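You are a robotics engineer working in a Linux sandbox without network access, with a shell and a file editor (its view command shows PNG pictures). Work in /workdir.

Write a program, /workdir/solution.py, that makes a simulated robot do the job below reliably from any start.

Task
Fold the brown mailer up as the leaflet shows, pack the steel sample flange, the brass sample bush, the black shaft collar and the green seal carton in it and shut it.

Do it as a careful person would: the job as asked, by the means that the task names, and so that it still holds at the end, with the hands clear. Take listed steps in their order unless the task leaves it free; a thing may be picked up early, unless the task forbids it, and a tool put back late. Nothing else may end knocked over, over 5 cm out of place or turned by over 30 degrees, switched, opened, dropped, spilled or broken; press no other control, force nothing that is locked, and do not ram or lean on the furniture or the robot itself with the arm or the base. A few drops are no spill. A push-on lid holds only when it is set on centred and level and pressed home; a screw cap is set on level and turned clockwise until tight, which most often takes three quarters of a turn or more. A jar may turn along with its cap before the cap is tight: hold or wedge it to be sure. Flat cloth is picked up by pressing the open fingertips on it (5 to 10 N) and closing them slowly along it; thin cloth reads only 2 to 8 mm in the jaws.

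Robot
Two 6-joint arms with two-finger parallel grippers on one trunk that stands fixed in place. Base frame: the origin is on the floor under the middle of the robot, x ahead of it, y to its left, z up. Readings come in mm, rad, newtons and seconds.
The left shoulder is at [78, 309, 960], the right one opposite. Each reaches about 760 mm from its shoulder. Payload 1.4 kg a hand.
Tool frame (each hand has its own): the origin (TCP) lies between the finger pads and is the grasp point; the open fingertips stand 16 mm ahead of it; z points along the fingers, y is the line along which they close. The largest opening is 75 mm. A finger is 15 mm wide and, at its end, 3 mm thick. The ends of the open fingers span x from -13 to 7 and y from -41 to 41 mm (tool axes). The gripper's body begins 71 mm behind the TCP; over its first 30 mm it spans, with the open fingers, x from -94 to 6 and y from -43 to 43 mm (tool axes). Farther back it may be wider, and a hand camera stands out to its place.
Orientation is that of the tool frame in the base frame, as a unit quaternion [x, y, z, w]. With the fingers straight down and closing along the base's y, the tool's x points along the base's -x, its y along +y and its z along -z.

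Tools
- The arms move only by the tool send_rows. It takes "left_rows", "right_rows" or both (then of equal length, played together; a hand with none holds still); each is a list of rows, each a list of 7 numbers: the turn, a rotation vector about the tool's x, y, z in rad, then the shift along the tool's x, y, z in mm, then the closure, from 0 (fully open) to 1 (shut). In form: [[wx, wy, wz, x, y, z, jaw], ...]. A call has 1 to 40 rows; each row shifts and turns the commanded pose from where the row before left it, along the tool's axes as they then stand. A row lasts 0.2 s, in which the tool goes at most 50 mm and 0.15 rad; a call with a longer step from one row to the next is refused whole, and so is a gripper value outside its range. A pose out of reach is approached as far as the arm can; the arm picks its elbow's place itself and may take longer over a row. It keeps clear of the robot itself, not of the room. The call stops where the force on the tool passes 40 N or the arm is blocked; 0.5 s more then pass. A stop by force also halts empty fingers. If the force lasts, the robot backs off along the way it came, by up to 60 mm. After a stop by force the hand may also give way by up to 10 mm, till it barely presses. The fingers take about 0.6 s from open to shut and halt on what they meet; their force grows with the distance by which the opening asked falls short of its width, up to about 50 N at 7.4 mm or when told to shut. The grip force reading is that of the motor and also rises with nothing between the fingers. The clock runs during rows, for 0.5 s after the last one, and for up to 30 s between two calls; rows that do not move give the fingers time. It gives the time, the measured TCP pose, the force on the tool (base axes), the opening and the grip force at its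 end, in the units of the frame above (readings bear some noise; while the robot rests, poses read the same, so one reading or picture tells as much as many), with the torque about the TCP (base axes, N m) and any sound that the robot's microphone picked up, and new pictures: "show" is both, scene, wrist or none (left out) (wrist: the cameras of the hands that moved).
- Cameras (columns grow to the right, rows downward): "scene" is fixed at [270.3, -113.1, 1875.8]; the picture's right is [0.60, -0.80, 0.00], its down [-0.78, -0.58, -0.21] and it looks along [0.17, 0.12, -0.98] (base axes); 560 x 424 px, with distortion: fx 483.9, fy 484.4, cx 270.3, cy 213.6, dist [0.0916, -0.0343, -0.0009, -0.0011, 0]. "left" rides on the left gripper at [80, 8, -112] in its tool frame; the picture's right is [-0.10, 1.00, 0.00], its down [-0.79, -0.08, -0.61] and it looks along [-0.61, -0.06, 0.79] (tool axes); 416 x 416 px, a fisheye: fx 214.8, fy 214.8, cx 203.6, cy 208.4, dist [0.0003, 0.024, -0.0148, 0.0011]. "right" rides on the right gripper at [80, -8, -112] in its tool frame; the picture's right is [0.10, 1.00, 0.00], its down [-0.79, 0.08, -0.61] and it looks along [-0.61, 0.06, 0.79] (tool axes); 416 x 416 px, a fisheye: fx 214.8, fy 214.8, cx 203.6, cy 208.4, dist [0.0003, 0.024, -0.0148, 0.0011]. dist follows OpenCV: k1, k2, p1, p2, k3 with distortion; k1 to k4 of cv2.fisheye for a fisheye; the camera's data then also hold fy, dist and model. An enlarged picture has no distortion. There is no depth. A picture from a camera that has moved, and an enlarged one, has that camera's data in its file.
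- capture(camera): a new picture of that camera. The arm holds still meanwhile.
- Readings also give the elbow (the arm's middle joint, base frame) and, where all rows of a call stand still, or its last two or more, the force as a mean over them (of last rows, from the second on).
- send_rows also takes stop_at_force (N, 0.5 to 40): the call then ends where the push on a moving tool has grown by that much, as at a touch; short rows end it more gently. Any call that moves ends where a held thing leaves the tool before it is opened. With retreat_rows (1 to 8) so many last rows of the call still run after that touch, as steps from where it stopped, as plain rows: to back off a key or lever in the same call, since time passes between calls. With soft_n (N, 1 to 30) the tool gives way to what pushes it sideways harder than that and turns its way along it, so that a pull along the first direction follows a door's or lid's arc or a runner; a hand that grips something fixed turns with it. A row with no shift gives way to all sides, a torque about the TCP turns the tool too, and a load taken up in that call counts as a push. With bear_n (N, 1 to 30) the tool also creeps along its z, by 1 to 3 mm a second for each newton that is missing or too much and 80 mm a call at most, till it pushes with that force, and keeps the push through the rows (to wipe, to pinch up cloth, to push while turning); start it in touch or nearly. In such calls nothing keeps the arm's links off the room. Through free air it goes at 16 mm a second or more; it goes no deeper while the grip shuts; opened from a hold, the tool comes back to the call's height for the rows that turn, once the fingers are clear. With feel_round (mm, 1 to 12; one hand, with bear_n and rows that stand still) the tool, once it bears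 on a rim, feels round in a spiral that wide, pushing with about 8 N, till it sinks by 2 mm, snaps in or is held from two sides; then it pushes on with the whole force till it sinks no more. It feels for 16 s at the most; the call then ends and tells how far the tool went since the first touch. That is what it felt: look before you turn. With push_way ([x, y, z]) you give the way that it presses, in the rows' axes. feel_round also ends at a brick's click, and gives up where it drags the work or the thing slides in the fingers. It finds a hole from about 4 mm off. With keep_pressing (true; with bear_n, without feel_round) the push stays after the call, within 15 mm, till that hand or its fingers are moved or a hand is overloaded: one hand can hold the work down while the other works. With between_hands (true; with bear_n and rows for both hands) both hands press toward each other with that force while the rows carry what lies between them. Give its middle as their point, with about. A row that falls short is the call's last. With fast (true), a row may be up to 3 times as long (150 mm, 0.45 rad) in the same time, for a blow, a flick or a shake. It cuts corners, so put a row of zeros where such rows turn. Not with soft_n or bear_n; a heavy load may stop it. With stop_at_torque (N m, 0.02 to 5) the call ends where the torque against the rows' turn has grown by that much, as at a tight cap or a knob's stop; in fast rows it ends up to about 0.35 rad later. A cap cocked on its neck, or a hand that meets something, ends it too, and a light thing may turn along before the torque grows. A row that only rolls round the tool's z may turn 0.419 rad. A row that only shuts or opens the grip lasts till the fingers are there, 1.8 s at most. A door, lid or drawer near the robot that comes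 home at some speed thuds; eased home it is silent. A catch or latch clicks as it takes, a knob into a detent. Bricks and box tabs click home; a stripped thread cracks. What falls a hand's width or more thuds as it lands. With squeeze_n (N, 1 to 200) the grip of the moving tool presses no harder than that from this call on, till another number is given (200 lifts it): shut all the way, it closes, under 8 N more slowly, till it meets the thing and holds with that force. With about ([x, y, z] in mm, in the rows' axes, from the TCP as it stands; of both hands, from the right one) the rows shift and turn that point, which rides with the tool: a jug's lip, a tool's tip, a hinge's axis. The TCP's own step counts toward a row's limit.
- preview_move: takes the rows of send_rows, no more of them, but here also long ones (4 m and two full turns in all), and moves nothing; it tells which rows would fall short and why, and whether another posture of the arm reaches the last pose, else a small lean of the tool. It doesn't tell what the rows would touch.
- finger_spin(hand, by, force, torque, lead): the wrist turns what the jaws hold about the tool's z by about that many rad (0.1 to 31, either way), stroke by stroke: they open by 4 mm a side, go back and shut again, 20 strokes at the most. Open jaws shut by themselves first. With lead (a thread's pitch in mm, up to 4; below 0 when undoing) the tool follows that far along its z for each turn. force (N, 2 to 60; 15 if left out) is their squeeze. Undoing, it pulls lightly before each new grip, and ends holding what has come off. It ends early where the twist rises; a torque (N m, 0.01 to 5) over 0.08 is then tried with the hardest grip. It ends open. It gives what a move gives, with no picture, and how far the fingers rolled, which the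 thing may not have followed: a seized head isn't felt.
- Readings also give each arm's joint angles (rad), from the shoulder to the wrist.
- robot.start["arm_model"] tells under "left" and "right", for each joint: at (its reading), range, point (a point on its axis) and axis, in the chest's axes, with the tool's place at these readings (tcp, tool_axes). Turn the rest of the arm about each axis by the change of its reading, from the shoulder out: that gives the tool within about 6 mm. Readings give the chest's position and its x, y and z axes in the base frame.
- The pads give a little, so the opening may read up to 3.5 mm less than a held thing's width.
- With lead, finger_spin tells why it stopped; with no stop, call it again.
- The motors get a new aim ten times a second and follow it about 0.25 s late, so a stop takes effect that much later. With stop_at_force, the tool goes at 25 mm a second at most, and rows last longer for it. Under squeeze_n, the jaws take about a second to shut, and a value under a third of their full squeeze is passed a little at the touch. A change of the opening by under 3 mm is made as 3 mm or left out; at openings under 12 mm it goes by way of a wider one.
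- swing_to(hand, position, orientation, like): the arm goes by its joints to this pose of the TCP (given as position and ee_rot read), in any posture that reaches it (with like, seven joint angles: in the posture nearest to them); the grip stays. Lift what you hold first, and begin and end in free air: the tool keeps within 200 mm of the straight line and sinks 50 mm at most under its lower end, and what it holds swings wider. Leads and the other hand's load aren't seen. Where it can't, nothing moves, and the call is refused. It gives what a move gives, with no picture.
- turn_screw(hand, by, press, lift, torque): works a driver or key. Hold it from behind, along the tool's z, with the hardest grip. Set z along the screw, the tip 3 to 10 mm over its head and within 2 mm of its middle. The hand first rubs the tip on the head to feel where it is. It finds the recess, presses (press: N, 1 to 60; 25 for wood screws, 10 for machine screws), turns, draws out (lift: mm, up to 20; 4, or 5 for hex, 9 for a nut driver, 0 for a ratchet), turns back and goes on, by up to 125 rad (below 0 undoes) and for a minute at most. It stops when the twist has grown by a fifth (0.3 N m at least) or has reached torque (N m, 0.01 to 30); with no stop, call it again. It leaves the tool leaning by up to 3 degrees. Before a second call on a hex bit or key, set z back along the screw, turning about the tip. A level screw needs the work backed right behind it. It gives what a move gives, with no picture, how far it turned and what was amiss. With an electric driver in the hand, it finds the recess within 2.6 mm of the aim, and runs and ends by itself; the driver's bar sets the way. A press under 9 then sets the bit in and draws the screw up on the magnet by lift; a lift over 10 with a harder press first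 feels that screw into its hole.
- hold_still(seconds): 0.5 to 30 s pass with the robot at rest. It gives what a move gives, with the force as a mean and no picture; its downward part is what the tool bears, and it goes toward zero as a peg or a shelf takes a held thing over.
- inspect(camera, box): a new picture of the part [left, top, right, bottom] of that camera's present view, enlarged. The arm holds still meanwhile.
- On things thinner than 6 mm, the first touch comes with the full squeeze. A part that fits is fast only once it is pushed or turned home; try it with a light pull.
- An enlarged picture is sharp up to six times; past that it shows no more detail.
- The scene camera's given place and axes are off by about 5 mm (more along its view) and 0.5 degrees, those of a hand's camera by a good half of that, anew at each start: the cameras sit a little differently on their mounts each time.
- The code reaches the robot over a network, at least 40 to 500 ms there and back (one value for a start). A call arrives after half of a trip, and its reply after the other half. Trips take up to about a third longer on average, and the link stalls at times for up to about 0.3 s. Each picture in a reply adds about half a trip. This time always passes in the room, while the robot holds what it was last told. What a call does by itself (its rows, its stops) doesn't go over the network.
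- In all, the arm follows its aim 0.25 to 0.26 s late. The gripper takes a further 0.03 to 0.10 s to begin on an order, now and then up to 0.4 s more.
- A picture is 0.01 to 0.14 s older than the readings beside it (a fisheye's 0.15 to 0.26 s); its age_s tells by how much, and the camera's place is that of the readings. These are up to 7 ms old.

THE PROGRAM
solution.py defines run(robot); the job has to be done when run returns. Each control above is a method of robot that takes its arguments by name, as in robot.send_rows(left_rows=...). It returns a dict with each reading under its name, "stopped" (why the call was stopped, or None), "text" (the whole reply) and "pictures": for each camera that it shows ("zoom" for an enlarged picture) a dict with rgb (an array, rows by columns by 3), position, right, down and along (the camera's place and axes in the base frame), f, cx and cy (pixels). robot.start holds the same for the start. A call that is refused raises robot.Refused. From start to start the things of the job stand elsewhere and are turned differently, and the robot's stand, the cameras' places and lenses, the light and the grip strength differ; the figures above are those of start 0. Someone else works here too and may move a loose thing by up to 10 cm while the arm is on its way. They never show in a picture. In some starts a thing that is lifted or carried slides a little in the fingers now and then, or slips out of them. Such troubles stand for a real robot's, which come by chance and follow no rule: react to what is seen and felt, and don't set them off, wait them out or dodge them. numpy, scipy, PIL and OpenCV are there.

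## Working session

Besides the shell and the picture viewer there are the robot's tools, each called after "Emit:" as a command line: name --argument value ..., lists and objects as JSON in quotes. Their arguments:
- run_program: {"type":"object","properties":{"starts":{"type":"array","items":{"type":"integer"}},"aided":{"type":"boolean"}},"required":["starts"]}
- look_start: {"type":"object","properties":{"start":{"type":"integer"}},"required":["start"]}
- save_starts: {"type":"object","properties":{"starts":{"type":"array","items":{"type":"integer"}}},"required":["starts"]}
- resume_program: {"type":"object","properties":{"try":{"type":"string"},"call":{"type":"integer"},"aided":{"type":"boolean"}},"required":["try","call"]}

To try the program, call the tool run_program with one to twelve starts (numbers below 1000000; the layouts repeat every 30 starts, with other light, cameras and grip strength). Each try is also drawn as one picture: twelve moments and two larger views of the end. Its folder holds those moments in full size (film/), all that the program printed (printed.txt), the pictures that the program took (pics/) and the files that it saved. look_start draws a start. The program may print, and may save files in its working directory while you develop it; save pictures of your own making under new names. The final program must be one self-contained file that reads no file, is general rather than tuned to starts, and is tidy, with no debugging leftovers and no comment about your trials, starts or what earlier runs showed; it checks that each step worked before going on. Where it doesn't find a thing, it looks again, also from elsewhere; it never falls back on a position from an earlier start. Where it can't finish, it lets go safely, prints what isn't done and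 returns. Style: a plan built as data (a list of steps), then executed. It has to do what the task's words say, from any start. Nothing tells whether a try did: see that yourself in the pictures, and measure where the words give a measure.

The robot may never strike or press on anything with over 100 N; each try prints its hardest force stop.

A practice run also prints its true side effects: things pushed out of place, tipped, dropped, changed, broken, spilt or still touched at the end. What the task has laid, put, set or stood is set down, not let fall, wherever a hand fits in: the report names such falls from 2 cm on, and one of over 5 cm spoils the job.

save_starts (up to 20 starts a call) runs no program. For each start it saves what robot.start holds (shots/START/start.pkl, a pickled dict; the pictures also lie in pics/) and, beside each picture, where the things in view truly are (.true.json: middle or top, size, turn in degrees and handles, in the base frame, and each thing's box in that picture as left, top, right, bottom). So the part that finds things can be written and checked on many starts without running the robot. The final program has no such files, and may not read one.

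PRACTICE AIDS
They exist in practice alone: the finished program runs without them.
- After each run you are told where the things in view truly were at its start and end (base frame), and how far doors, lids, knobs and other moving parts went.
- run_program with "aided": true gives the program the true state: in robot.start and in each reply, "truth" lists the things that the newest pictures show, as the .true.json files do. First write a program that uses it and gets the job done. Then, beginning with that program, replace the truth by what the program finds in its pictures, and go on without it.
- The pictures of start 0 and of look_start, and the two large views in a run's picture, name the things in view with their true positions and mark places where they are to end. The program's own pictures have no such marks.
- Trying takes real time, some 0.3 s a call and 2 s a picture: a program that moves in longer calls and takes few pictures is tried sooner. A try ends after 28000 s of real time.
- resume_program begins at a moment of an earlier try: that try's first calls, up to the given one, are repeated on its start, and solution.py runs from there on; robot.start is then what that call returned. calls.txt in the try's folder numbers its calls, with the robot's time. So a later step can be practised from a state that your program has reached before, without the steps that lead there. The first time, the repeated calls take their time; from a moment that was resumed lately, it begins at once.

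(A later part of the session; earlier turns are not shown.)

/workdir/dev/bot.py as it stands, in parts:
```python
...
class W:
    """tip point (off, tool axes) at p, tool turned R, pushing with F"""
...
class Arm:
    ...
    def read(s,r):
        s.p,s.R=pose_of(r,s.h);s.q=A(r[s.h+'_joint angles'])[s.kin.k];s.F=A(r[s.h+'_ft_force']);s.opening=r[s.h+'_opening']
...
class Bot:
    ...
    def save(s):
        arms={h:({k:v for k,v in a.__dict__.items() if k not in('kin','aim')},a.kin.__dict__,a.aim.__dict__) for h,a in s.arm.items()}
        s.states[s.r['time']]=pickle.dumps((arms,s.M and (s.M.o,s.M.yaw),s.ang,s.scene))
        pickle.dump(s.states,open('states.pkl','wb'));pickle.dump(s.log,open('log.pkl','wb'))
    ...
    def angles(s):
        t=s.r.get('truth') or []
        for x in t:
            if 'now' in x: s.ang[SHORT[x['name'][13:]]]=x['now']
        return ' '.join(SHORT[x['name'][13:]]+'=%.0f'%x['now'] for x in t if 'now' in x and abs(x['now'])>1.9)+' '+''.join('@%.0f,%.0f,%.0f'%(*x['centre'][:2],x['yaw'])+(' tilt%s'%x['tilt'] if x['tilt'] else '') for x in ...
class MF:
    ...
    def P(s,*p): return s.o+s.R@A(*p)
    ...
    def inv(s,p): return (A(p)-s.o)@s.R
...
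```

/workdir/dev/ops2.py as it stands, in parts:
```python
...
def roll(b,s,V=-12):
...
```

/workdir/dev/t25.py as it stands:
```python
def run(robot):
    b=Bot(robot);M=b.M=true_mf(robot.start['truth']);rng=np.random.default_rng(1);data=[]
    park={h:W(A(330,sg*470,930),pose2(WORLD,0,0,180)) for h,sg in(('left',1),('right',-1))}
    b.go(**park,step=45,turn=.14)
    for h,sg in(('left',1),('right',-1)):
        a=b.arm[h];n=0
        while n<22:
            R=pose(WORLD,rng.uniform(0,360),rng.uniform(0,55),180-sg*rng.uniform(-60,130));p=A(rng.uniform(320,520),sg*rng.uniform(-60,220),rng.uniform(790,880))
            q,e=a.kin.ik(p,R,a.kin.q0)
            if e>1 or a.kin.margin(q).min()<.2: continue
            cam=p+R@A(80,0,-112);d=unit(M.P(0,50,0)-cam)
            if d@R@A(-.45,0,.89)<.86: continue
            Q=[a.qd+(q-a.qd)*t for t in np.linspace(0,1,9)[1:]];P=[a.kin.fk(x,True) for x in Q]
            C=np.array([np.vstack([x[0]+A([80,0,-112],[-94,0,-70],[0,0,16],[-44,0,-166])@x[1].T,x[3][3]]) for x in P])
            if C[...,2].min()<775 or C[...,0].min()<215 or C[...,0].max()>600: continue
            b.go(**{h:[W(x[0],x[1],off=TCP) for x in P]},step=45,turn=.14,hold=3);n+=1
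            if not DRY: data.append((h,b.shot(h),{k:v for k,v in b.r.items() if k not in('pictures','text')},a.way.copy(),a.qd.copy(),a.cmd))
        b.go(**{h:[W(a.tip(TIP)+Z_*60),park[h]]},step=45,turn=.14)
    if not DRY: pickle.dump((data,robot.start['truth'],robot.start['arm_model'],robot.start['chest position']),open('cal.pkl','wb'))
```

View /tmp/a.png

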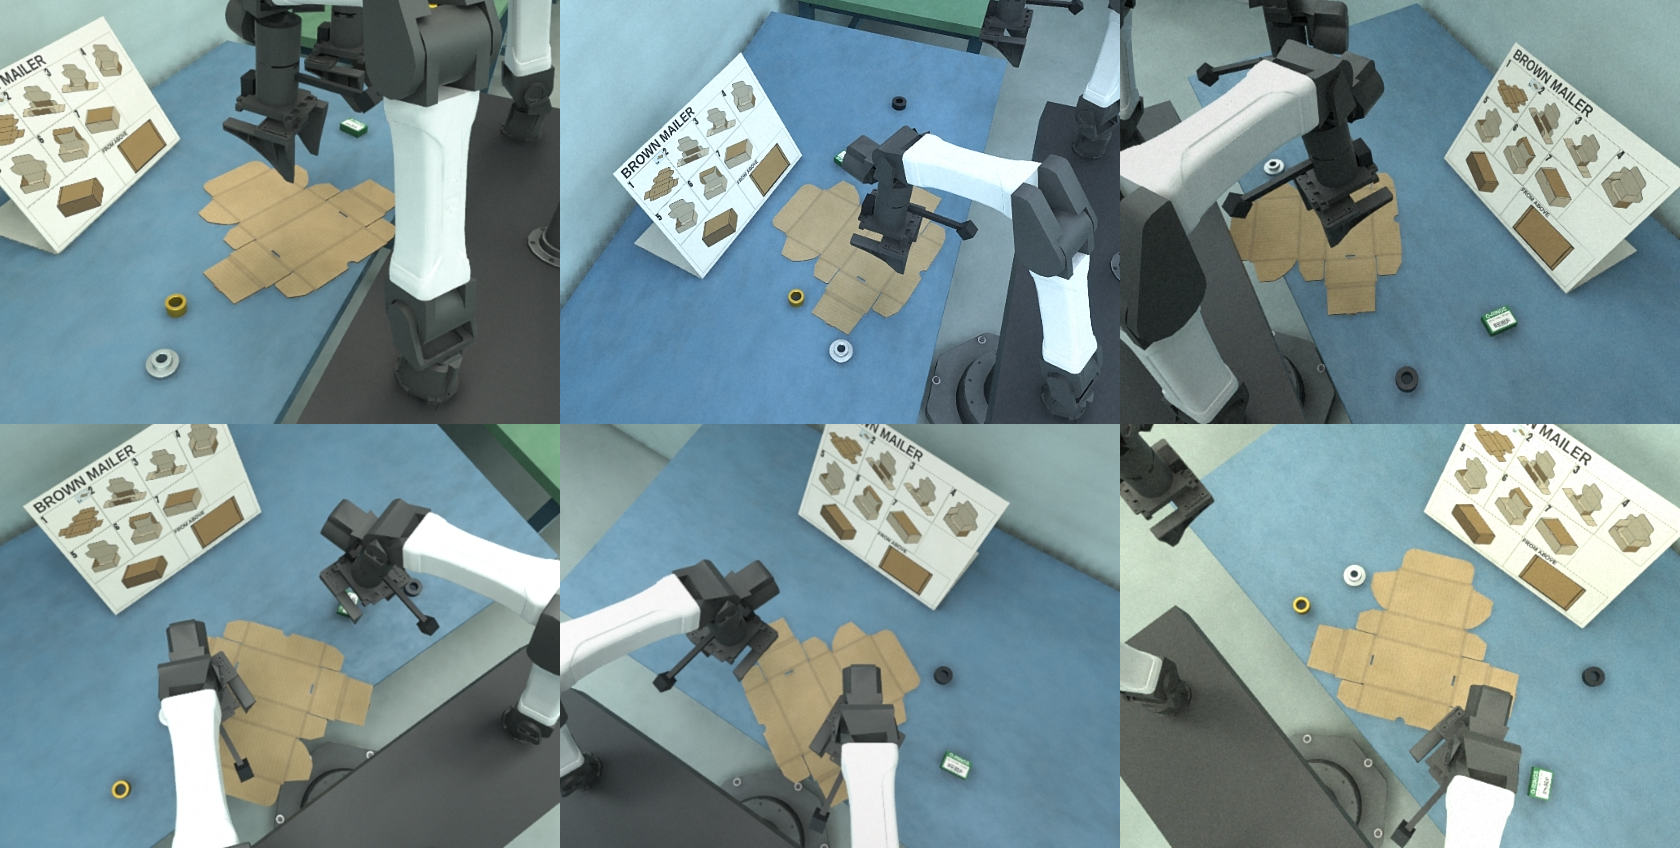

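```bash
mkdir -p /workdir/src && cd /workdir/src && cat > a_geometry.py <<'E'
"""Folds the brown mailer as its leaflet shows, packs the four samples in it and shuts it.

Lengths are in mm, forces in N and angles in degrees, except for joint angles (rad).
The mailer's own axes are u (along its length), v (toward the lid) and z (up from the table).
"""
import re
from collections import namedtuple

import cv2
import numpy as np
from scipy.ndimage import map_coordinates
from scipy.spatial.transform import Rotation

# ---------------------------------------------------------------- geometry

X, Y, Z = np.eye(3)
TABLE = 720.0


class Trouble(Exception):
    """A step did not work out."""


def vec(*v):
    return np.array(v[0] if len(v) == 1 else v, float)


def norm(v):
    return float(np.linalg.norm(v))


def unit(v):
    return vec(v) / norm(v)


def sind(a):
    return np.sin(np.radians(a))


def cosd(a):
    return np.cos(np.radians(a))


def wrap(a):
    return (a + 180) % 360 - 180


def turn_by(w):
    """The matrix of a rotation vector (rad)."""
    x, y, z = w
    a = (x * x + y * y + z * z) ** .5 + 1e-12
    k = np.array([[0, -z, y], [z, 0, -x], [-y, x, 0]]) / a
    return np.eye(3) + np.sin(a) * k + (1 - np.cos(a)) * k @ k


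def turn_of(R):
    """The rotation vector (rad) of a matrix."""
    return Rotation.from_matrix(R).as_rotvec()


def rot(axis, degrees):
    return turn_by(unit(axis) * np.radians(degrees))


def axes(z, x):
    """Axes with the given z, and x as near to the given one as can be."""
    z = unit(z)
    x = unit(vec(x) - z * (vec(x) @ z))
    return np.column_stack([x, np.cross(z, x), z])


class Frame:
    """A place on the table, and a turn about the vertical."""

    def __init__(self, centre, yaw, z=TABLE):
        self.o, self.yaw, self.R = vec(centre[0], centre[1], z), yaw, rot(Z, yaw)

    def point(self, *p):
        return self.o + vec(*p) @ self.R.T

    def way(self, *v):
        return vec(*v) @ self.R.T

    def local(self, p):
        return (vec(p) - self.o) @ self.R

    def hand(self, to_u, to_v, camera):
        """Tool axes: fingers down, but pointing so many degrees to +u and +v; the camera at that bearing."""
        z = unit((np.tan(np.radians(to_u)), np.tan(np.radians(to_v)), -1))
        lean = turn_by(np.cross(-Z, z) * np.arccos(-z[2]) / (np.hypot(*z[:2]) + 1e-12))
        return self.R @ lean @ axes(-Z, (cosd(camera), sind(camera), 0))


WORLD = Frame((0, 0), 0, 0)

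# ---------------------------------------------------------------- the mailer

Panel = namedtuple('Panel', 'parent crease axis outline')


def side_panels(s, side):
    def mirrored(*points):
        return vec([(s * u, v) for u, v in points])
    ear = mirrored((90, 54.7), (133, 54.7), (137, 58.5), (137, 91.3), (112.5, 105.5), (90, 106.8))
    axis = (0, -s, 0)
    return {
        side + ' front ear': Panel('front', (s * 90, 0), axis, ear * (1, -1)),
        side + ' back ear': Panel('back', (s * 90, 0), axis, ear),
        side + ' outer': Panel('base', (s * 93.2, 0), axis,
                               mirrored((93.2, -52.7), (151.2, -52.7), (151.2, 52.7), (93.2, 52.7))),
        side + ' top': Panel(side + ' outer', (s * 151.2, 0), axis,
                             mirrored((151.2, -48.5), (158.1, -48.5), (158.1, 48.5), (151.2, 48.5))),
        side + ' inner': Panel(side + ' top', (s * 158.1, 0), axis,
                               mirrored((158.1, -48.5), (213, -45.6), (213, 45.6), (158.1, 48.5))),
        side + ' wing': Panel('lid', (s * 82.2, 0), axis,
                              mirrored((82.2, 111.5), (98, 114.5), (112, 123), (123, 136), (130.5, 153),
                                       (130.5, 184.5), (82.2, 201.5)))}


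SIDE = {1: 'right', -1: 'left'}
PANELS = {
    'base': Panel(None, None, None, vec((-93.2, -51.5), (93.2, -51.5), (93.2, 51.5), (-93.2, 51.5))),
    'front': Panel('base', (0, -51.5), (-1, 0, 0), vec((-90, -51.5), (-90, -109), (90, -109), (90, -51.5))),
    'back': Panel('base', (0, 51.5), (1, 0, 0), vec((-90, 51.5), (90, 51.5), (90, 109.5), (-90, 109.5))),
    'lid': Panel('back', (0, 109.5), (1, 0, 0), vec((-82.2, 109.5), (82.2, 109.5), (82.2, 209), (-82.2, 209))),
    'flap': Panel('lid', (0, 209), (1, 0, 0), vec((-77.3, 209), (77.3, 209), (77.3, 243), (72, 255), (60, 260.5),
                                                  (-60, 260.5), (-72, 255), (-77.3, 243))),
    **side_panels(1, 'right'), **side_panels(-1, 'left')}


def folded(folds):
    """Each panel's turn and shift from the flat blank, with the creases at these angles."""
    placed = {'base': (np.eye(3), np.zeros(3))}
    for name, panel in PANELS.items():
        if panel.parent:
            R, t = placed[panel.parent]
            r, c = rot(panel.axis, folds.get(name, 0)), vec(*panel.crease, 1.5)
            placed[name] = R @ r, t + R @ (c - r @ c)
    return placed


def on_panel(name, point, folds):
    """Where a point of the flat blank gets to, and the panel's axes there."""
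    R, t = folded(folds)[name]
    return R @ vec(point) + t, R


def crease_moment(length, angle):
    """N mm that it takes to bend a crease of that length so far."""
    return .025 * length * min(angle, .4 * angle + 7.8)

E
cat > b_vision.py <<'E'

# ---------------------------------------------------------------- seeing

def project(cam, points):
    d = vec(points) - cam['position']
    x, y, z = d @ cam['right'], d @ cam['down'], d @ cam['along']
    if cam.get('model') == 'fisheye':
        r = np.hypot(x, y) + 1e-9
        t = np.minimum(np.arctan2(r, z), 1.6)
        gain = t * np.polyval([*cam['dist'][::-1], 1], t * t) / r
        x, y = x * gain, y * gain
    else:
        x, y = x / np.maximum(z, 1), y / np.maximum(z, 1)
        if cam.get('model') == 'radial':
            k1, k2, p1, p2, _ = cam['dist']
            r2 = np.minimum(x * x + y * y, 2)
            gain = 1 + k1 * r2 + k2 * r2 * r2
            x, y = x * gain + 2 * p1 * x * y + p2 * (r2 + 2 * x * x), y * gain + p1 * (r2 + 2 * y * y) + 2 * p2 * x * y
    return np.stack([x * cam['f'] + cam['cx'], y * cam.get('fy', cam['f']) + cam['cy']], -1)


def moved_camera(cam, shift, R):
    return {**cam, 'position': cam['position'] + shift, **{k: R @ cam[k] for k in ('right', 'down', 'along')}}


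def with_colours(picture):
    """The picture with the colour maps that tell the brown card from the blue table."""
    rgb = cv2.GaussianBlur(picture['rgb'].astype(np.float32), (0, 0), .7) + 6
    warmth = np.log(rgb[..., 0] / rgb[..., 2])
    lit = rgb.max(2) > 45
    cam = {k: vec(v) if k in ('position', 'right', 'down', 'along') else v for k, v in picture.items()}
    return {**cam, 'smooth': rgb, 'warmth': warmth, 'red less blue': rgb[..., 0] - rgb[..., 2],
            'sign': ((warmth > .18) & lit).astype(np.float32) - ((warmth < -.25) & lit)}


def edge_samples(outline):
    """A ring of points round a panel, and points with tangents along its plain edges."""
    ring, points, tangents = [], [], []
    for a, b in zip(outline, np.roll(outline, -1, 0)):
        n = max(1, int(norm(b - a) / 5))
        ring += [a + (b - a) * t for t in np.arange(5) / 5]
        points += [a + (b - a) * (i + .5) / n for i in range(n)]
        tangents += [unit(b - a)] * n
    ring, points, tangents = [np.c_[x, np.zeros(len(x))] for x in (ring, points, tangents)]
    u, v = np.abs(points[:, 0]), points[:, 1]
    notch, tab = (u < 14) & (v < -108), (u > 212) & (np.abs(v) < 13)
    return ring, points[~notch & ~tab], tangents[~notch & ~tab]


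EDGES = {name: edge_samples(panel.outline) for name, panel in PANELS.items()}


def card_mask(cam, box, folds, scale=1):
    """The pixels that the mailer covers."""
    mask = np.zeros(np.multiply(cam['rgb'].shape[:2], scale), np.uint8)
    for name, (R, t) in folded(folds).items():
        faces = [project(cam, box.point((EDGES[name][0] + z * Z) @ R.T + t)) for z in (0, 3)]
        a, b = [np.round(((np.clip(f, -3000, 3000) + .5) * scale - .5) * 8).astype(np.int32) for f in faces]
        for polygon in (a, b, *np.stack([a, np.roll(a, 1, 0), np.roll(b, 1, 0), b], 1)):
            cv2.fillPoly(mask, [polygon], 1, shift=3)
    return mask


def agreement(cam, box, folds):
    """Brown less blue pixels under the mailer: greatest where the model is right."""
    return float(cam['sign'][card_mask(cam, box, folds) > 0].sum())


def silhouette(cam, box, folds):
    """Panel, point of the blank, pixel and outward normal along the mailer's outline in the picture."""
    mask, rows = card_mask(cam, box, folds, 3), []
    for name, (R, t) in folded(folds).items():
        for z in (0, 3):
            points = EDGES[name][1] + z * Z
            pixel = project(cam, box.point(points @ R.T + t))
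            along = project(cam, box.point((points + EDGES[name][2]) @ R.T + t)) - pixel
            normal = along[:, ::-1] * (1, -1) / (np.linalg.norm(along, axis=1, keepdims=True) + 1e-9)
            rows += [(np.full(len(points), name, 'U16'), points, pixel, s * normal) for s in (1, -1)]
    names, points, pixel, normal = [np.concatenate(x) for x in zip(*rows)]

    def covered(d):
        return map_coordinates(mask, ((pixel + normal * d + .5) * 3 - .5).T[::-1], order=0, cval=2)
    keep = (covered(.7) == 0) & (covered(3) == 0) & (covered(-.7) == 1)
    return names[keep], points[keep], pixel[keep], normal[keep]


def find_edges(cam, pixel, normal, reach):
    """How far along each normal the nearest step from card to table lies; infinite where there is none."""
    t = np.arange(-reach - 3, reach + 3.1, .5)
    where = (pixel[:, None] + normal[:, None] * t[:, None]).transpose(2, 0, 1)[::-1]
    warmth, level = [map_coordinates(cam[k], where, order=1) for k in ('warmth', 'red less blue')]
    middle = (level[:, :-11] + level[:, 11:]) / 2
    a, b = level[:, 5:-6] - middle, level[:, 6:-5] - middle
    step = (warmth[:, :-11] > .18) & (warmth[:, 11:] < -.22) & (a > 0) & (b <= 0)
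    s = np.where(step, t[5:-6] + .5 * a / np.maximum(a - b, 1e-6), np.inf)
    return s[np.arange(len(s)), np.abs(s).argmin(1)]


Fit = namedtuple('Fit', 'cams box folds change cover edges')


def fit_outline(cams, box, folds, box_spread, fold_spread, cam_spread, reaches):
    """Adjusts the mailer's place, its creases and the cameras, each within its spread, to the outline seen."""
    names = list(fold_spread)
    first = 3 + len(names)
    spread = np.r_[box_spread[0], box_spread, list(fold_spread.values()), np.tile(np.repeat(cam_spread, 3), len(cams))]
    x = np.zeros(len(spread))

    def model(x):
        views = [moved_camera(c, e[:3], turn_by(np.radians(e[3:]))) for c, e in zip(cams, x[first:].reshape(-1, 6))]
        bent = {n: folds.get(n, 0) + d for n, d in zip(names, x[3:])}
        return views, Frame(box.o[:2] + x[:2], box.yaw + x[2]), {**folds, **bent}

    def misses(x):
        views, place, bent = model(x)
        placed, out = folded(bent), []
        for cam, (groups, points, goal, normal) in zip(views, seen):
            where = np.zeros_like(points)
            for name, group in groups.items():
                where[group] = points[group] @ placed[name][0].T + placed[name][1]
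            out.append(((project(cam, place.point(where)) - goal) * normal).sum(1))
        return np.concatenate(out)

    for reach in reaches:
        views, place, bent = model(x)
        seen = []
        for cam in views:
            panel, points, pixel, normal = silhouette(cam, place, bent)
            s = find_edges(cam, pixel, normal, reach)
            ok = np.isfinite(s)
            seen.append(({n: panel[ok] == n for n in set(panel[ok])}, points[ok],
                         pixel[ok] + normal[ok] * s[ok, None], normal[ok]))
        miss = misses(x)
        slope = np.stack([(misses(x + .05 * e) - miss) / .05 for e in np.eye(len(x))], 1)
        d = np.zeros(len(x))
        for _ in range(6):
            weight = .25 / ((reach / 5) ** 2 + (miss + slope @ d) ** 2)
            info = slope.T @ (slope * weight[:, None]) + np.diag(spread ** -2.)
            d = -np.linalg.solve(info, slope.T @ (weight * miss) + x / spread ** 2)
        x += d
    return Fit(*model(x), x, np.linalg.inv(info), int((np.abs(misses(x)) < 1).sum()))


def aimed_at_blank(cam, box):
    """The camera turned so that the flat blank falls roughly where the picture has it."""
    mask = card_mask(cam, box, {}).astype(np.float32)
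    pattern = 2 * mask - cv2.dilate(mask, np.ones((15, 15)))
    score = cv2.matchTemplate(np.pad(cam['sign'], 45), pattern, cv2.TM_CCORR)
    dx, dy = np.subtract(cv2.minMaxLoc(score)[3], 45) / cam['f']
    return moved_camera(cam, 0, turn_by(cam['right'] * dy - cam['down'] * dx))


def find_blank(cams):
    """Searches the whole table for the flat blank."""
    cell = 4
    xs, ys = np.meshgrid(np.arange(-40, 920, cell), np.arange(-560, 560, cell))
    ground = np.stack([xs, ys, np.full(xs.shape, TABLE + 3)], -1)
    plan = sum(cv2.remap(c['sign'], project(c, ground).astype(np.float32), None, cv2.INTER_LINEAR) for c in cams)
    best = (-np.inf,)
    for yaw in range(-180, 180, 4):
        mask = np.zeros((141, 141), np.float32)
        for panel in PANELS.values():
            cv2.fillPoly(mask, [np.round(panel.outline @ rot(Z, yaw)[:2, :2].T / cell + 70).astype(np.int32)], 1)
        score = cv2.matchTemplate(plan, 2 * mask - cv2.dilate(mask, np.ones((11, 11))), cv2.TM_CCORR)
        _, top, _, (i, j) = cv2.minMaxLoc(score)
        best = max(best, (top, xs[j + 70, i + 70], ys[j + 70, i + 70], yaw))
    return Frame(best[1:3], best[3])


def ring(radius, z):
    return [(radius * cosd(a), radius * sind(a), z) for a in range(0, 360, 15)]


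Sample = namedtuple('Sample', 'width height shape')
SAMPLES = {
    'steel sample flange': Sample(48, 19, vec(ring(24, 0) + ring(24, 6) + ring(13, 19))),
    'brass sample bush': Sample(34, 20, vec(ring(17, 0) + ring(17, 20))),
    'black shaft collar': Sample(40, 18, vec(ring(20, 0) + ring(20, 18))),
    'green seal carton': Sample(38, 19, vec([(u, v, z) for u in (-28, 28) for v in (-19, 19) for z in (0, 19)]))}
CARTON = 'green seal carton'


def ground_point(cam, pixel, z):
    """The point at height z that a pixel shows."""
    p = vec(*cam['position'][:2], z) + cam['along'] * (1, 1, 0) * 100
    for _ in range(12):
        here = project(cam, p)
        step = np.linalg.lstsq((project(cam, p + np.eye(3)[:2]) - here).T, pixel - here, rcond=None)[0]
        p[:2] += step * min(1, 150 / (norm(step) + 1e-9))
    return p


def name_by_colour(colours, table):
    hue = np.log(colours[:, [0, 2]] / colours[:, [1]])
    if np.mean((hue[:, 0] < -.4) & (hue[:, 1] < -.15)) > .12:
        return CARTON
    if np.mean((hue[:, 0] > 0) & (hue[:, 1] < -.6)) > .25:
        return 'brass sample bush'
    return 'black shaft collar' if np.percentile(colours[:, 1], 75) < .65 * table[1] else 'steel sample flange'


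def fit_sample(cam, name, contour, z):
    """The place at which the sample's shape matches a blob's outline, and the mismatch in mm."""
    ways = vec(ring(1, 0))[:, :2].T
    goal = (contour @ ways).max(0) + .3
    centre = ground_point(cam, (contour.min(0) + contour.max(0)) / 2, z + 10)

    def misses(x):
        return (project(cam, Frame(x[:2], x[2], z).point(SAMPLES[name].shape)) @ ways).max(0) - goal - x[3]
    best = None
    for yaw in (0, 45, 90, 135) if name == CARTON else (0,):
        x = vec(*centre[:2], yaw, 0)
        for _ in range(6):
            miss = misses(x)
            slope = np.stack([(misses(x + .2 * e) - miss) / .2 for e in np.eye(4)], 1)
            x -= np.linalg.solve(slope.T @ slope + np.diag([.01, .01, .05, .01]), slope.T @ miss)
        error = (np.sqrt(np.mean(misses(x) ** 2)) + abs(x[3]) / 2) * norm(centre - cam['position']) / cam['f']
        if best is None or error < best[1]:
            best = Frame(x[:2], wrap(2 * x[2]) / 2, z), error
    return best


def find_samples(cam, z=TABLE):
    """The samples that a picture shows, by name: place and mismatch."""
    rgb, found = cam['smooth'], {}
    if (cam['sign'] < 0).sum() < 500:
        return found
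    hue = np.log(rgb[..., [0, 2]] / rgb[..., [1]])
    blue = (cam['sign'] < 0) & (hue[..., 1] > .05)
    table = np.median(rgb[blue], 0)
    weight = cv2.blur(blue.astype(np.float32), (61, 61)) + 1e-3
    near = (cv2.blur(hue * blue[..., None], (61, 61)) + 1e-3 * np.median(hue[blue], 0)) / weight[..., None]
    other = (np.linalg.norm(hue - near, axis=2) > .17) | (rgb[..., 2] < .4 * table[2])
    if (cam['sign'] > 0).sum() > 2000:
        other &= np.linalg.norm(hue - np.median(hue[cam['sign'] > 0], 0), axis=2) > .17
    disc = cv2.getStructuringElement(cv2.MORPH_ELLIPSE, (5, 5))
    other = cv2.morphologyEx(other.astype(np.uint8), cv2.MORPH_OPEN, disc)
    for contour in cv2.findContours(other, cv2.RETR_LIST, cv2.CHAIN_APPROX_NONE)[0]:
        if not 60 < -cv2.contourArea(contour, True) < 9000:
            continue
        inside = cv2.fillConvexPoly(np.zeros_like(other), cv2.convexHull(contour), 1)
        around = cv2.dilate(inside, np.ones((9, 9))) > cv2.dilate(inside, np.ones((3, 3)))
        if np.mean(cam['sign'][around] != 0) < .7:
            continue
        name = name_by_colour(rgb[cv2.erode(inside, disc[1:-1, 1:-1]) > 0], table)
        place, error = fit_sample(cam, name, contour[:, 0].astype(float), z)
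        if error < 3.5 and 200 < place.o[0] < 850 and abs(place.o[1]) < 700 and error < found.get(name, (0, 9))[1]:
            found[name] = place, error
    return found

E
cat > ../dev/v.py <<'E'
import sys,json,glob,pickle,time
from PIL import Image
for f in sorted(glob.glob('/workdir/src/*.py')): exec(open(f).read())
np.set_printoptions(precision=1,suppress=True,linewidth=200)
def n3(v): return ','.join('%.0f'%x for x in v)
def start(s): return pickle.load(open(f'/workdir/shots/{s}/start.pkl','rb')),json.load(open(f'/workdir/shots/{s}/pics/000_scene.true.json'))['things']
def true_mf(truth):
    m=[x for x in truth if x['name']=='brown mailer'][0];return Frame(m['centre'],m['yaw'])
def overlay(cam,box,folds,S=2):
    im=cv2.resize(cam['rgb'],None,fx=S,fy=S,interpolation=cv2.INTER_CUBIC)
    for c in silhouette(cam,box,folds)[2]: cv2.circle(im,tuple(np.round((c+.5)*S-.5).astype(int).tolist()),1,(255,0,0),-1)
    return im
def sheet(ims,cols):
    h=max(i.shape[0] for i in ims);w=max(i.shape[1] for i in ims);W=Image.new('RGB',(w*cols,h*-(-len(ims)//cols)))
    for i,m in enumerate(ims): W.paste(Image.fromarray(m),(i%cols*w,i//cols*h))
    W.save('/tmp/a.png')
E
cat > /tmp/t.py <<'E'
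exec(open('/workdir/dev/v.py').read())
from multiprocessing import Pool
def one(s):
    st,tr=start(s);M=true_mf(tr);cams={h:with_colours(p) for h,p in st['pictures'].items()};t=time.time()
    B=find_blank([cams['scene']]);f=fit_outline([cams['scene']],B,{},(20,5),{},(1,.1),(9,5,3))
    line='%2d %s %.0f n%d'%(s,n3(f.box.o[:2]-M.o[:2]),wrap(f.box.yaw-M.yaw),f.edges)
    for h in('left','right'):
        f=fit_outline([aimed_at_blank(cams[h],M)],M,{},(.01,.01),{},(10,3),(20,14,9,5,3,3));line+=' | %d'%f.edges
        T={x['name']:x for x in tr}
        for n,(p,e) in find_samples(f.cams[0]).items():
            line+=' %s(%s%s;%.1f)'%(n.split()[-1][:2],n3(p.o[:2]-T[n]['centre'][:2]) if n in T else '?',',%.0f'%(wrap(2*(p.yaw-T[n]['yaw']))/2) if n==CARTON and n in T else '',e)
    return line
print('\n'.join(Pool(2).map(one,range(30))))
E
time python3 /tmp/t.py
```

```text
 0 2,6 -0 n423 | 152 bu(-4,3;2.2) | 7
 1 2,-11 -0 n350 | 254 ca(-0,2,-0;3.2) | 115
 2 -2,-7 0 n249 | 221 ca(-3,3,-7;3.0) bu(-1,-2;1.0) | 283 bu(-2,-8;3.0) ca(-2,1,-2;1.7)
 3 -14,6 -0 n228 | 66 fl(0,-1;1.8) | 258 bu(-2,-6;1.6)
 4 5,1 0 n485 | 125 bu(-3,3;2.0) fl(2,-4;2.2) | 213 ca(-6,3,1;3.3)
 5 1,13 -0 n290 | 281 fl(0,-2;0.9) | 304 co(-1,4;2.8)
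 6 10,-11 -1 n347 | 276 bu(-5,-0;1.5) fl(-2,1;2.0) | 260 co(-2,1;3.3)
 7 0,-5 -0 n353 | 306 co(-1,4;3.3) ca(2,2,-12;3.3) fl(1,2;1.4) | 318 bu(-6,-3;3.0) fl(0,4;3.0)
 8 0,-3 -0 n208 | 284 bu(-4,-2;1.2) fl(-1,0;2.3) | 311 bu(-4,-4;1.7) ca(1,1,2;1.3)
 9 8,15 -0 n330 | 252 fl(3,-1;1.3) ca(-1,-1,-4;2.3) | 283 bu(-2,-6;2.3)
10 -3,-4 -0 n245 | 268 bu(-4,-0;1.9) ca(1,1,7;3.1) fl(1,-0;1.0) | 271 fl(1,3;2.9)
11 -3,1 -1 n295 | 280 | 250 bu(-5,-6;2.4) co(-1,3;2.9)
12 -14,-2 -0 n333 | 227 ca(1,1,-3;2.0) bu(-1,-2;1.1) | 286 fl(2,4;3.4) ca(0,1,0;1.7)
13 5,-3 -0 n380 | 257 ca(-1,0,4;2.4) bu(-2,-3;1.5) co(-1,3;2.9) fl(0,-1;0.5) | 359 bu(-2,-4;1.9) co(-1,1;1.6)
14 4,5 -0 n246 | 291 ca(0,0,-2;2.2) co(-0,3;3.3) bu(-4,-2;1.3) fl(1,1;0.8) | 316 co(-2,-1;3.2)
15 -10,6 -0 n348 | 310 bu(-5,1;1.5) ca(2,2,2;3.2) fl(-1,0;1.3) | 367 ca(2,2,-1;1.7)
16 4,6 -0 n155 | 195 ca(2,2,4;2.6) bu(-2,-3;1.3) | 204 fl(-0,4;2.5) ca(2,2,-0;1.4) co(2,3;2.1)
17 2,4 0 n295 | 267 bu(0,-3;1.9) co(-3,5;2.3) fl(5,2;2.2) | 273 bu(-0,-7;2.9) fl(5,7;2.6) co(-1,2;2.5)
18 -17,-1 0 n245 | 312 bu(-0,-3;0.9) fl(2,-0;0.6) | 305 co(-4,2;2.7) bu(-1,-6;2.5) ca(-2,1,-1;1.8)
19 3,-13 0 n270 | 149 bu(-3,3;1.2) | 253 bu(-2,-4;2.0)
20 -3,16 0 n324 | 297 bu(-4,-2;1.7) ca(-0,1,2;3.3) | 292 bu(-3,-4;2.7)
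21 -0,6 -0 n145 | 297 ca(1,0,-2;2.6) bu(-2,-1;2.0) fl(1,1;1.0) | 283 co(-4,3;3.2)
22 7,10 -0 n382 | 287 ca(-1,1,4;2.7) co(-1,5;3.5) bu(0,-2;0.9) | 320 fl(5,6;2.4) ca(-2,1,4;2.2) co(-1,2;2.1)
23 -5,-3 1 n392 | 262 | 225 fl(4,4;2.7)
24 -12,9 0 n364 | 234 | 273 fl(4,3;3.3) co(-2,5;3.1)
25 -8,-2 -0 n470 | 245 | 216
26 -10,3 -0 n358 | 292 fl(1,-1;2.3) bu(-1,-5;2.7) | 208 ca(2,1,4;2.2)
27 3,-20 0 n197 | 265 ca(-1,1,-2;1.9) bu(-1,-4;1.9) fl(2,1;0.7) | 282 bu(-0,-4;3.0) fl(2,5;1.8) co(-1,3;3.0)
28 -4,3 0 n355 | 317 ca(-1,1,-4;2.2) co(-3,4;3.2) fl(3,0;1.9) | 260
29 -8,11 -1 n412 | 239 bu(-7,1;2.6) | 238 ca(1,0,-3;2.3)
real	0m13.592s
user	0m24.600s
sys	0m0.766s
```

```bash
cd /workdir && cat > /tmp/t.py <<'E'
exec(open('/workdir/dev/v.py').read())
ims=[]
for s,h in((3,'left'),(7,'right'),(11,'left'),(16,'right'),(21,'left'),(25,'left'),(17,'right'),(23,'left')):
    st,tr=start(s);M=true_mf(tr);c=with_colours(st['pictures'][h]);f=fit_outline([aimed_at_blank(c,M)],M,{},(.01,.01),{},(10,3),(20,14,9,5,3,3));c=f.cams[0]
    print(s,h,'table',np.median(c['smooth'][c['warmth']<-.15],0),'card',np.median(c['smooth'][c['sign']>0],0))
    for n in SAMPLES:
        x=[x for x in tr if x['name']==n]
        if not x: ims.append(np.zeros((150,150,3),np.uint8));continue
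        x=x[0];P=project(c,Frame(x['centre'],x['yaw']).point(SAMPLES[n].shape));m=P.mean(0)
        T=np.array([[3,0,75-3*m[0]],[0,3,75-3*m[1]]]);im=cv2.warpAffine(c['rgb'],T,(150,150),flags=cv2.INTER_CUBIC)
        hull=cv2.convexHull((P*3+T[:,2]).astype(np.float32))
        for q in hull[:,0]: cv2.circle(im,(int(round(q[0])),int(round(q[1]))),0,(255,0,0),-1)
        ims.append(im)
sheet(ims,8)
E
python3 /tmp/t.py
```

```text
3 left table [126.5 154.9 162.6] card [198.8 165.4 115.8]
7 right table [130.4 162.1 179.3] card [211.8 181.7 137.1]
11 left table [109.6 153.8 171.7] card [184.4 177.9 143.5]
16 right table [138.5 180.2 196.1] card [216.  192.  141.6]
21 left table [112.6 150.7 179.2] card [178.5 161.8 131.7]
25 left table [124.9 164.3 183.7] card [210.9 185.6 141.7]
17 right table [114.5 151.5 174.8] card [186.6 167.9 132.3]
23 left table [128.7 165.1 171.6] card [214.4 185.6 131.2]
```

View /tmp/a.png

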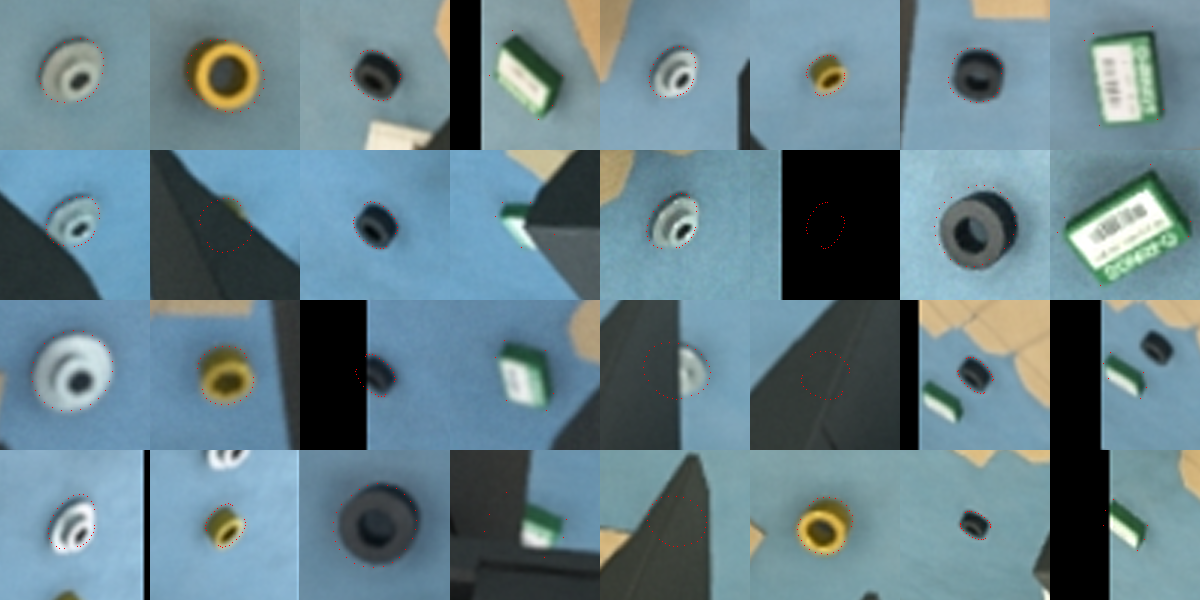

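```bash
cd /workdir && python3 - <<'E'
s=open('src/b_vision.py').read()
a=s.index('def with_colours');b=s.index('def edge_samples')
s=s[:a]+'''def with_colours(picture):
    """The picture, rid of its colour cast, with maps of what is card (+1) and what is table (-1)."""
    rgb = cv2.GaussianBlur(picture['rgb'].astype(np.float32), (0, 0), .7) + 6
    warmth = np.log(rgb[..., 0] / rgb[..., 2])
    brown = (warmth > .15) & (warmth < .8) & (rgb[..., 0] > 110)
    if brown.sum() > 1500:
        rgb[..., 2] *= np.exp(np.clip(np.median(warmth[brown]) - .42, -.25, .25))
        warmth = np.log(rgb[..., 0] / rgb[..., 2])
    card = (warmth > .2) & (rgb[..., 0] > 45)
    table = (warmth < -.3) & (rgb[..., 2] > 60) | (warmth < .02) & (rgb[..., 2] > 115)
    cam = {k: vec(v) if k in ('position', 'right', 'down', 'along') else v for k, v in picture.items()}
    return {**cam, 'smooth': rgb, 'warmth': warmth, 'red less blue': rgb[..., 0] - rgb[..., 2],
            'sign': card.astype(np.float32) - table}


'''+s[b:]
s=s.replace("""    warmth, level = [map_coordinates(cam[k], where, order=1) for k in ('warmth', 'red less blue')]
""","""    sign, level = [map_coordinates(cam[k], where, order=1) for k in ('sign', 'red less blue')]
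""").replace("step = (warmth[:, :-11] > .18) & (warmth[:, 11:] < -.22) & (a > 0) & (b <= 0)","step = (sign[:, :-11] > .5) & (sign[:, 11:] < -.5) & (a > 0) & (b <= 0)")
a=s.index('def name_by_colour')
s=s[:a]+'''def name_by_colour(colours, table):
    hue = np.log(colours[:, [0, 2]] / colours[:, [1]])
    if np.mean((hue[:, 0] < -.4) & (hue[:, 1] < -.15)) > .12:
        return CARTON
    if np.mean((hue[:, 0] > -.05) & (hue[:, 1] < -.55)) > .25:
        return 'brass sample bush'
    return 'black shaft collar' if np.percentile(colours[:, 1], 75) < .7 * table[1] else 'steel sample flange'


def rim_of(points):
    """Evenly spread points round the convex hull of some pixels, with their outward normals."""
    hull = cv2.convexHull(points.astype(np.float32))[:, 0]
    side = np.roll(hull, -1, 0) - hull
    length = np.linalg.norm(side, axis=1) + 1e-9
    along = (np.arange(48) + .5) / 48 * length.sum()
    i = np.searchsorted(np.cumsum(length), along)
    way = side[i] / length[i, None]
    return hull[i] + way * (along - np.cumsum(length)[i] + length[i])[:, None], way[:, ::-1] * (1, -1)


def fit_sample(cam, name, place):
    """Slides a sample's shape onto the edges in the picture. Gives its place and the share of its rim that is seen."""
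    x = vec(*place.o[:2], place.yaw)

    def pixels(x):
        return project(cam, Frame(x[:2], x[2], place.o[2]).point(SAMPLES[name].shape))
    for reach in (6, 4, 3, 2, 2):
        rim, normal = rim_of(pixels(x))
        t = np.arange(-reach - 1, reach + 1.1, .25)
        where = (rim[:, None] + normal[:, None] * t[:, None]).transpose(2, 0, 1)[::-1]
        colour = np.stack([map_coordinates(cam['smooth'][..., k], where, order=1) for k in range(3)], -1)
        odd = np.minimum(np.linalg.norm(colour - colour[:, -1:], axis=2), 110)
        step = odd[:, :-8] - odd[:, 8:]
        miss, seen = -t[4:-4][step.argmax(1)], step.max(1) > 14
        reach_now = (pixels(x) @ normal.T).max(0)
        slope = np.stack([((pixels(x + .3 * e) @ normal.T).max(0) - reach_now) / .3 for e in np.eye(3)], 1)
        slope = np.c_[slope, np.ones(len(slope))]
        d = np.zeros(4)
        for _ in range(5):
            weight = seen / (1 + ((miss + slope @ d) / (reach / 3)) ** 2)
            d = -np.linalg.solve(slope.T @ (slope * weight[:, None]) + np.diag([.02, .02, .02, 5]), slope.T @ (weight * miss))
        x += d[:3] * (1, 1, name == CARTON)
    return Frame(x[:2], wrap(2 * x[2]) / 2, place.o[2]), float(np.mean(seen & (np.abs(miss + slope @ d) < 1)))


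def find_samples(cam, z=TABLE):
    """The samples that a picture shows, by name: place, and share of the rim that is seen."""
    rgb, found = cam['smooth'], {}
    hue = np.log(rgb[..., [0, 2]] / rgb[..., [1]])
    blue = (cam['sign'] < 0) & (cam['warmth'] < -.15) & (hue[..., 1] > -.05)
    if blue.sum() < 500:
        return found
    table = np.median(rgb[blue], 0)
    weight = cv2.blur(blue.astype(np.float32), (61, 61))[..., None] + 1e-3
    near = (cv2.blur(rgb * blue[..., None], (61, 61)) + 1e-3 * table) / weight
    shade = np.log(rgb / near)
    other = (np.ptp(shade, axis=2) > .22) | (shade[..., 2] < -.6) | (shade[..., 0] > .3)
    if (cam['sign'] > 0).sum() > 2000:
        other &= np.linalg.norm(hue - np.median(hue[cam['sign'] > 0], 0), axis=2) > .17
    disc = cv2.getStructuringElement(cv2.MORPH_ELLIPSE, (5, 5))
    other = cv2.morphologyEx(other.astype(np.uint8), cv2.MORPH_OPEN, disc)
    for contour in cv2.findContours(other, cv2.RETR_LIST, cv2.CHAIN_APPROX_NONE)[0]:
        if not 40 < -cv2.contourArea(contour, True) < 9000:
            continue
        inside = cv2.fillConvexPoly(np.zeros_like(other), cv2.convexHull(contour), 1)
        around = cv2.dilate(inside, np.ones((9, 9))) > cv2.dilate(inside, np.ones((3, 3)))
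        centre = ground_point(cam, (contour[:, 0].min(0) + contour[:, 0].max(0)) / 2, z + 10)
        if np.mean((blue | (cam['sign'] > 0))[around]) < .5 or not (200 < centre[0] < 850 and abs(centre[1]) < 700):
            continue
        name = name_by_colour(rgb[cv2.erode(inside, disc[1:-1, 1:-1]) > 0], table)
        for yaw in range(0, 180, 30) if name == CARTON else (0,):
            place, seen = fit_sample(cam, name, Frame(centre, yaw, z))
            if seen > found.get(name, (None, .6))[1]:
                found[name] = place, seen
    return found

'''
open('src/b_vision.py','w').write(s)
E
cat > /tmp/t.py <<'E'
exec(open('/workdir/dev/v.py').read())
from multiprocessing import Pool
def one(s):
    st,tr=start(s);M=true_mf(tr);cams={h:with_colours(p) for h,p in st['pictures'].items()};t=time.time()
    B=find_blank([cams['scene']]);f=fit_outline([cams['scene']],B,{},(20,5),{},(1,.1),(9,5,3))
    line='%2d %s'%(s,n3(f.box.o[:2]-M.o[:2]))
    for h in('scene','left','right'):
        f=fit_outline([aimed_at_blank(cams[h],M)],M,{},(.01,.01),{},(10,3 if h!='scene' else .7),(20,14,9,5,3,3));line+=' |%d'%f.edges
        T={x['name']:x for x in tr}
        for n,(p,e) in find_samples(f.cams[0]).items():
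            d=p.o[:2]-T[n]['centre'][:2] if n in T else np.zeros(2);y=wrap(2*(p.yaw-T[n]['yaw']))/2 if n==CARTON and n in T else 0
            line+=' '+n.split()[-1][:2]+('%.0f'%(e*10))+('(%s,%.0f)'%(n3(d),y) if norm(d)>4 or abs(y)>4 else '')
    return line
print('\n'.join(Pool(2).map(one,range(30))))
E
time python3 /tmp/t.py
```

```text
 0 2,6 |513 co10 fl10 |153 bu10 |285 fl8(-288,-170,0)
 1 2,-11 |384 co10 |252 ca9(-1,4,3) |126 co10
 2 -3,-7 |309 co10 |290 ca9(-4,2,-5) bu10 |355 fl8 bu10
 3 -15,5 |321 co10 |338 co10 fl8 ca8(-2,5,9) bu10 |324 fl8 bu10 ca7
 4 5,1 |510 fl10 co10 |127 bu9 fl9 |225 co10(-6,1,0) ca7(-9,-0,-12)
 5 1,13 |314 co10 fl10 bu10 |312 ca8(-2,3,-7) fl10 |346 fl9 co10
 6 10,-11 |416 co10 bu10 |281 co10 bu10 fl8 |281 co10
 7 0,-5 |381 |310 ca9(0,3,-7) fl9 |328 bu10 co10 fl8
 8 0,-4 |229 fl10 bu10 ca9(-0,3,6) |346 co10 bu10 fl9 |346 bu10 fl8 ca9
 9 8,15 |341 co10 fl10 |270 co10 ca8(-2,2,-14) |287 fl7 bu10
10 -3,-4 |299 co10 bu10 |278 bu9 ca8(-1,0,-6) co9 fl9 |280 fl8 co10
11 -2,1 |378 bu10 fl10 ca9(-1,4,1) |303 co10 |281 fl8(-4,-3,0) bu10(-3,-4,0) co10
12 -13,-2 |380 fl10 bu10 |242 co10 ca9(1,1,-4) bu10 |301 fl8 bu10
13 5,-3 |399 fl10 bu9 |253 ca8(-3,2,7) bu10 co10 fl10 |356 bu10 co10
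14 4,5 |407 co10 |328 ca9(-0,2,-8) co10 bu7 |319 co10
15 -9,6 |369 co10 bu10 |354 bu10 co10 ca7(-1,2,-16) fl10 |375 fl8 ca10
16 2,7 |250 bu9 |280 ca6(-2,1,-12) bu10 |261 fl8 co10
17 2,4 |312 fl10(5,-0,0) bu9 ca8(-4,-0,-3) |265 bu10 co10 fl9 |326 bu9 fl8 co10
18 -17,-1 |269 co10 fl10 bu9 |346 co10 bu10 fl10 |339 bu9 ca9
19 4,-12 |368 fl10 co10 |177 bu10 |333 fl6 bu10
20 -3,16 |340 |310 co10 bu10 ca7(-2,1,-8) |300 bu10 fl8
21 -2,9 |348 fl10 bu10 co10 |308 ca8(-0,2,7) co8(-1,6,0) bu10 fl10 |297 co10(-3,3,0)
22 7,10 |388 co8 fl10 |297 ca10(-3,3,-5) co10 bu9 |340 fl9 ca9 co10
23 -5,-3 |414 co10 bu10 fl10 |288 ca8(1,3,89) bu10 |237 fl8 bu10
24 -13,9 |381 co10 fl10 |251 ca8(-3,-3,-13) |297 fl8 co10
25 -8,-2 |501 ca7(-3,1,8) co10 bu10 fl8(-3,-5,0) |258 ca9(0,-3,-13) co10 |224 bu8(-4,-9,0)
26 -10,3 |374 co10 |313 co10(-0,4,0) bu10(-1,-5,0) |226 fl8 ca6(-0,2,-10)
27 3,-20 |234 co10 fl10(1,5,0) |319 ca9(-3,3,1) bu10 co10 fl10 |352 bu10 fl9(2,6,0) co10
28 -4,3 |357 co10 |325 ca9 co10 fl8 |258 co9
29 -8,11 |410 co10 fl8 bu10 |295 bu10(-4,1,0) ca8(1,5,56) |241 fl9 ca9
real	0m15.481s
user	0m29.225s
sys	0m0.778s
```

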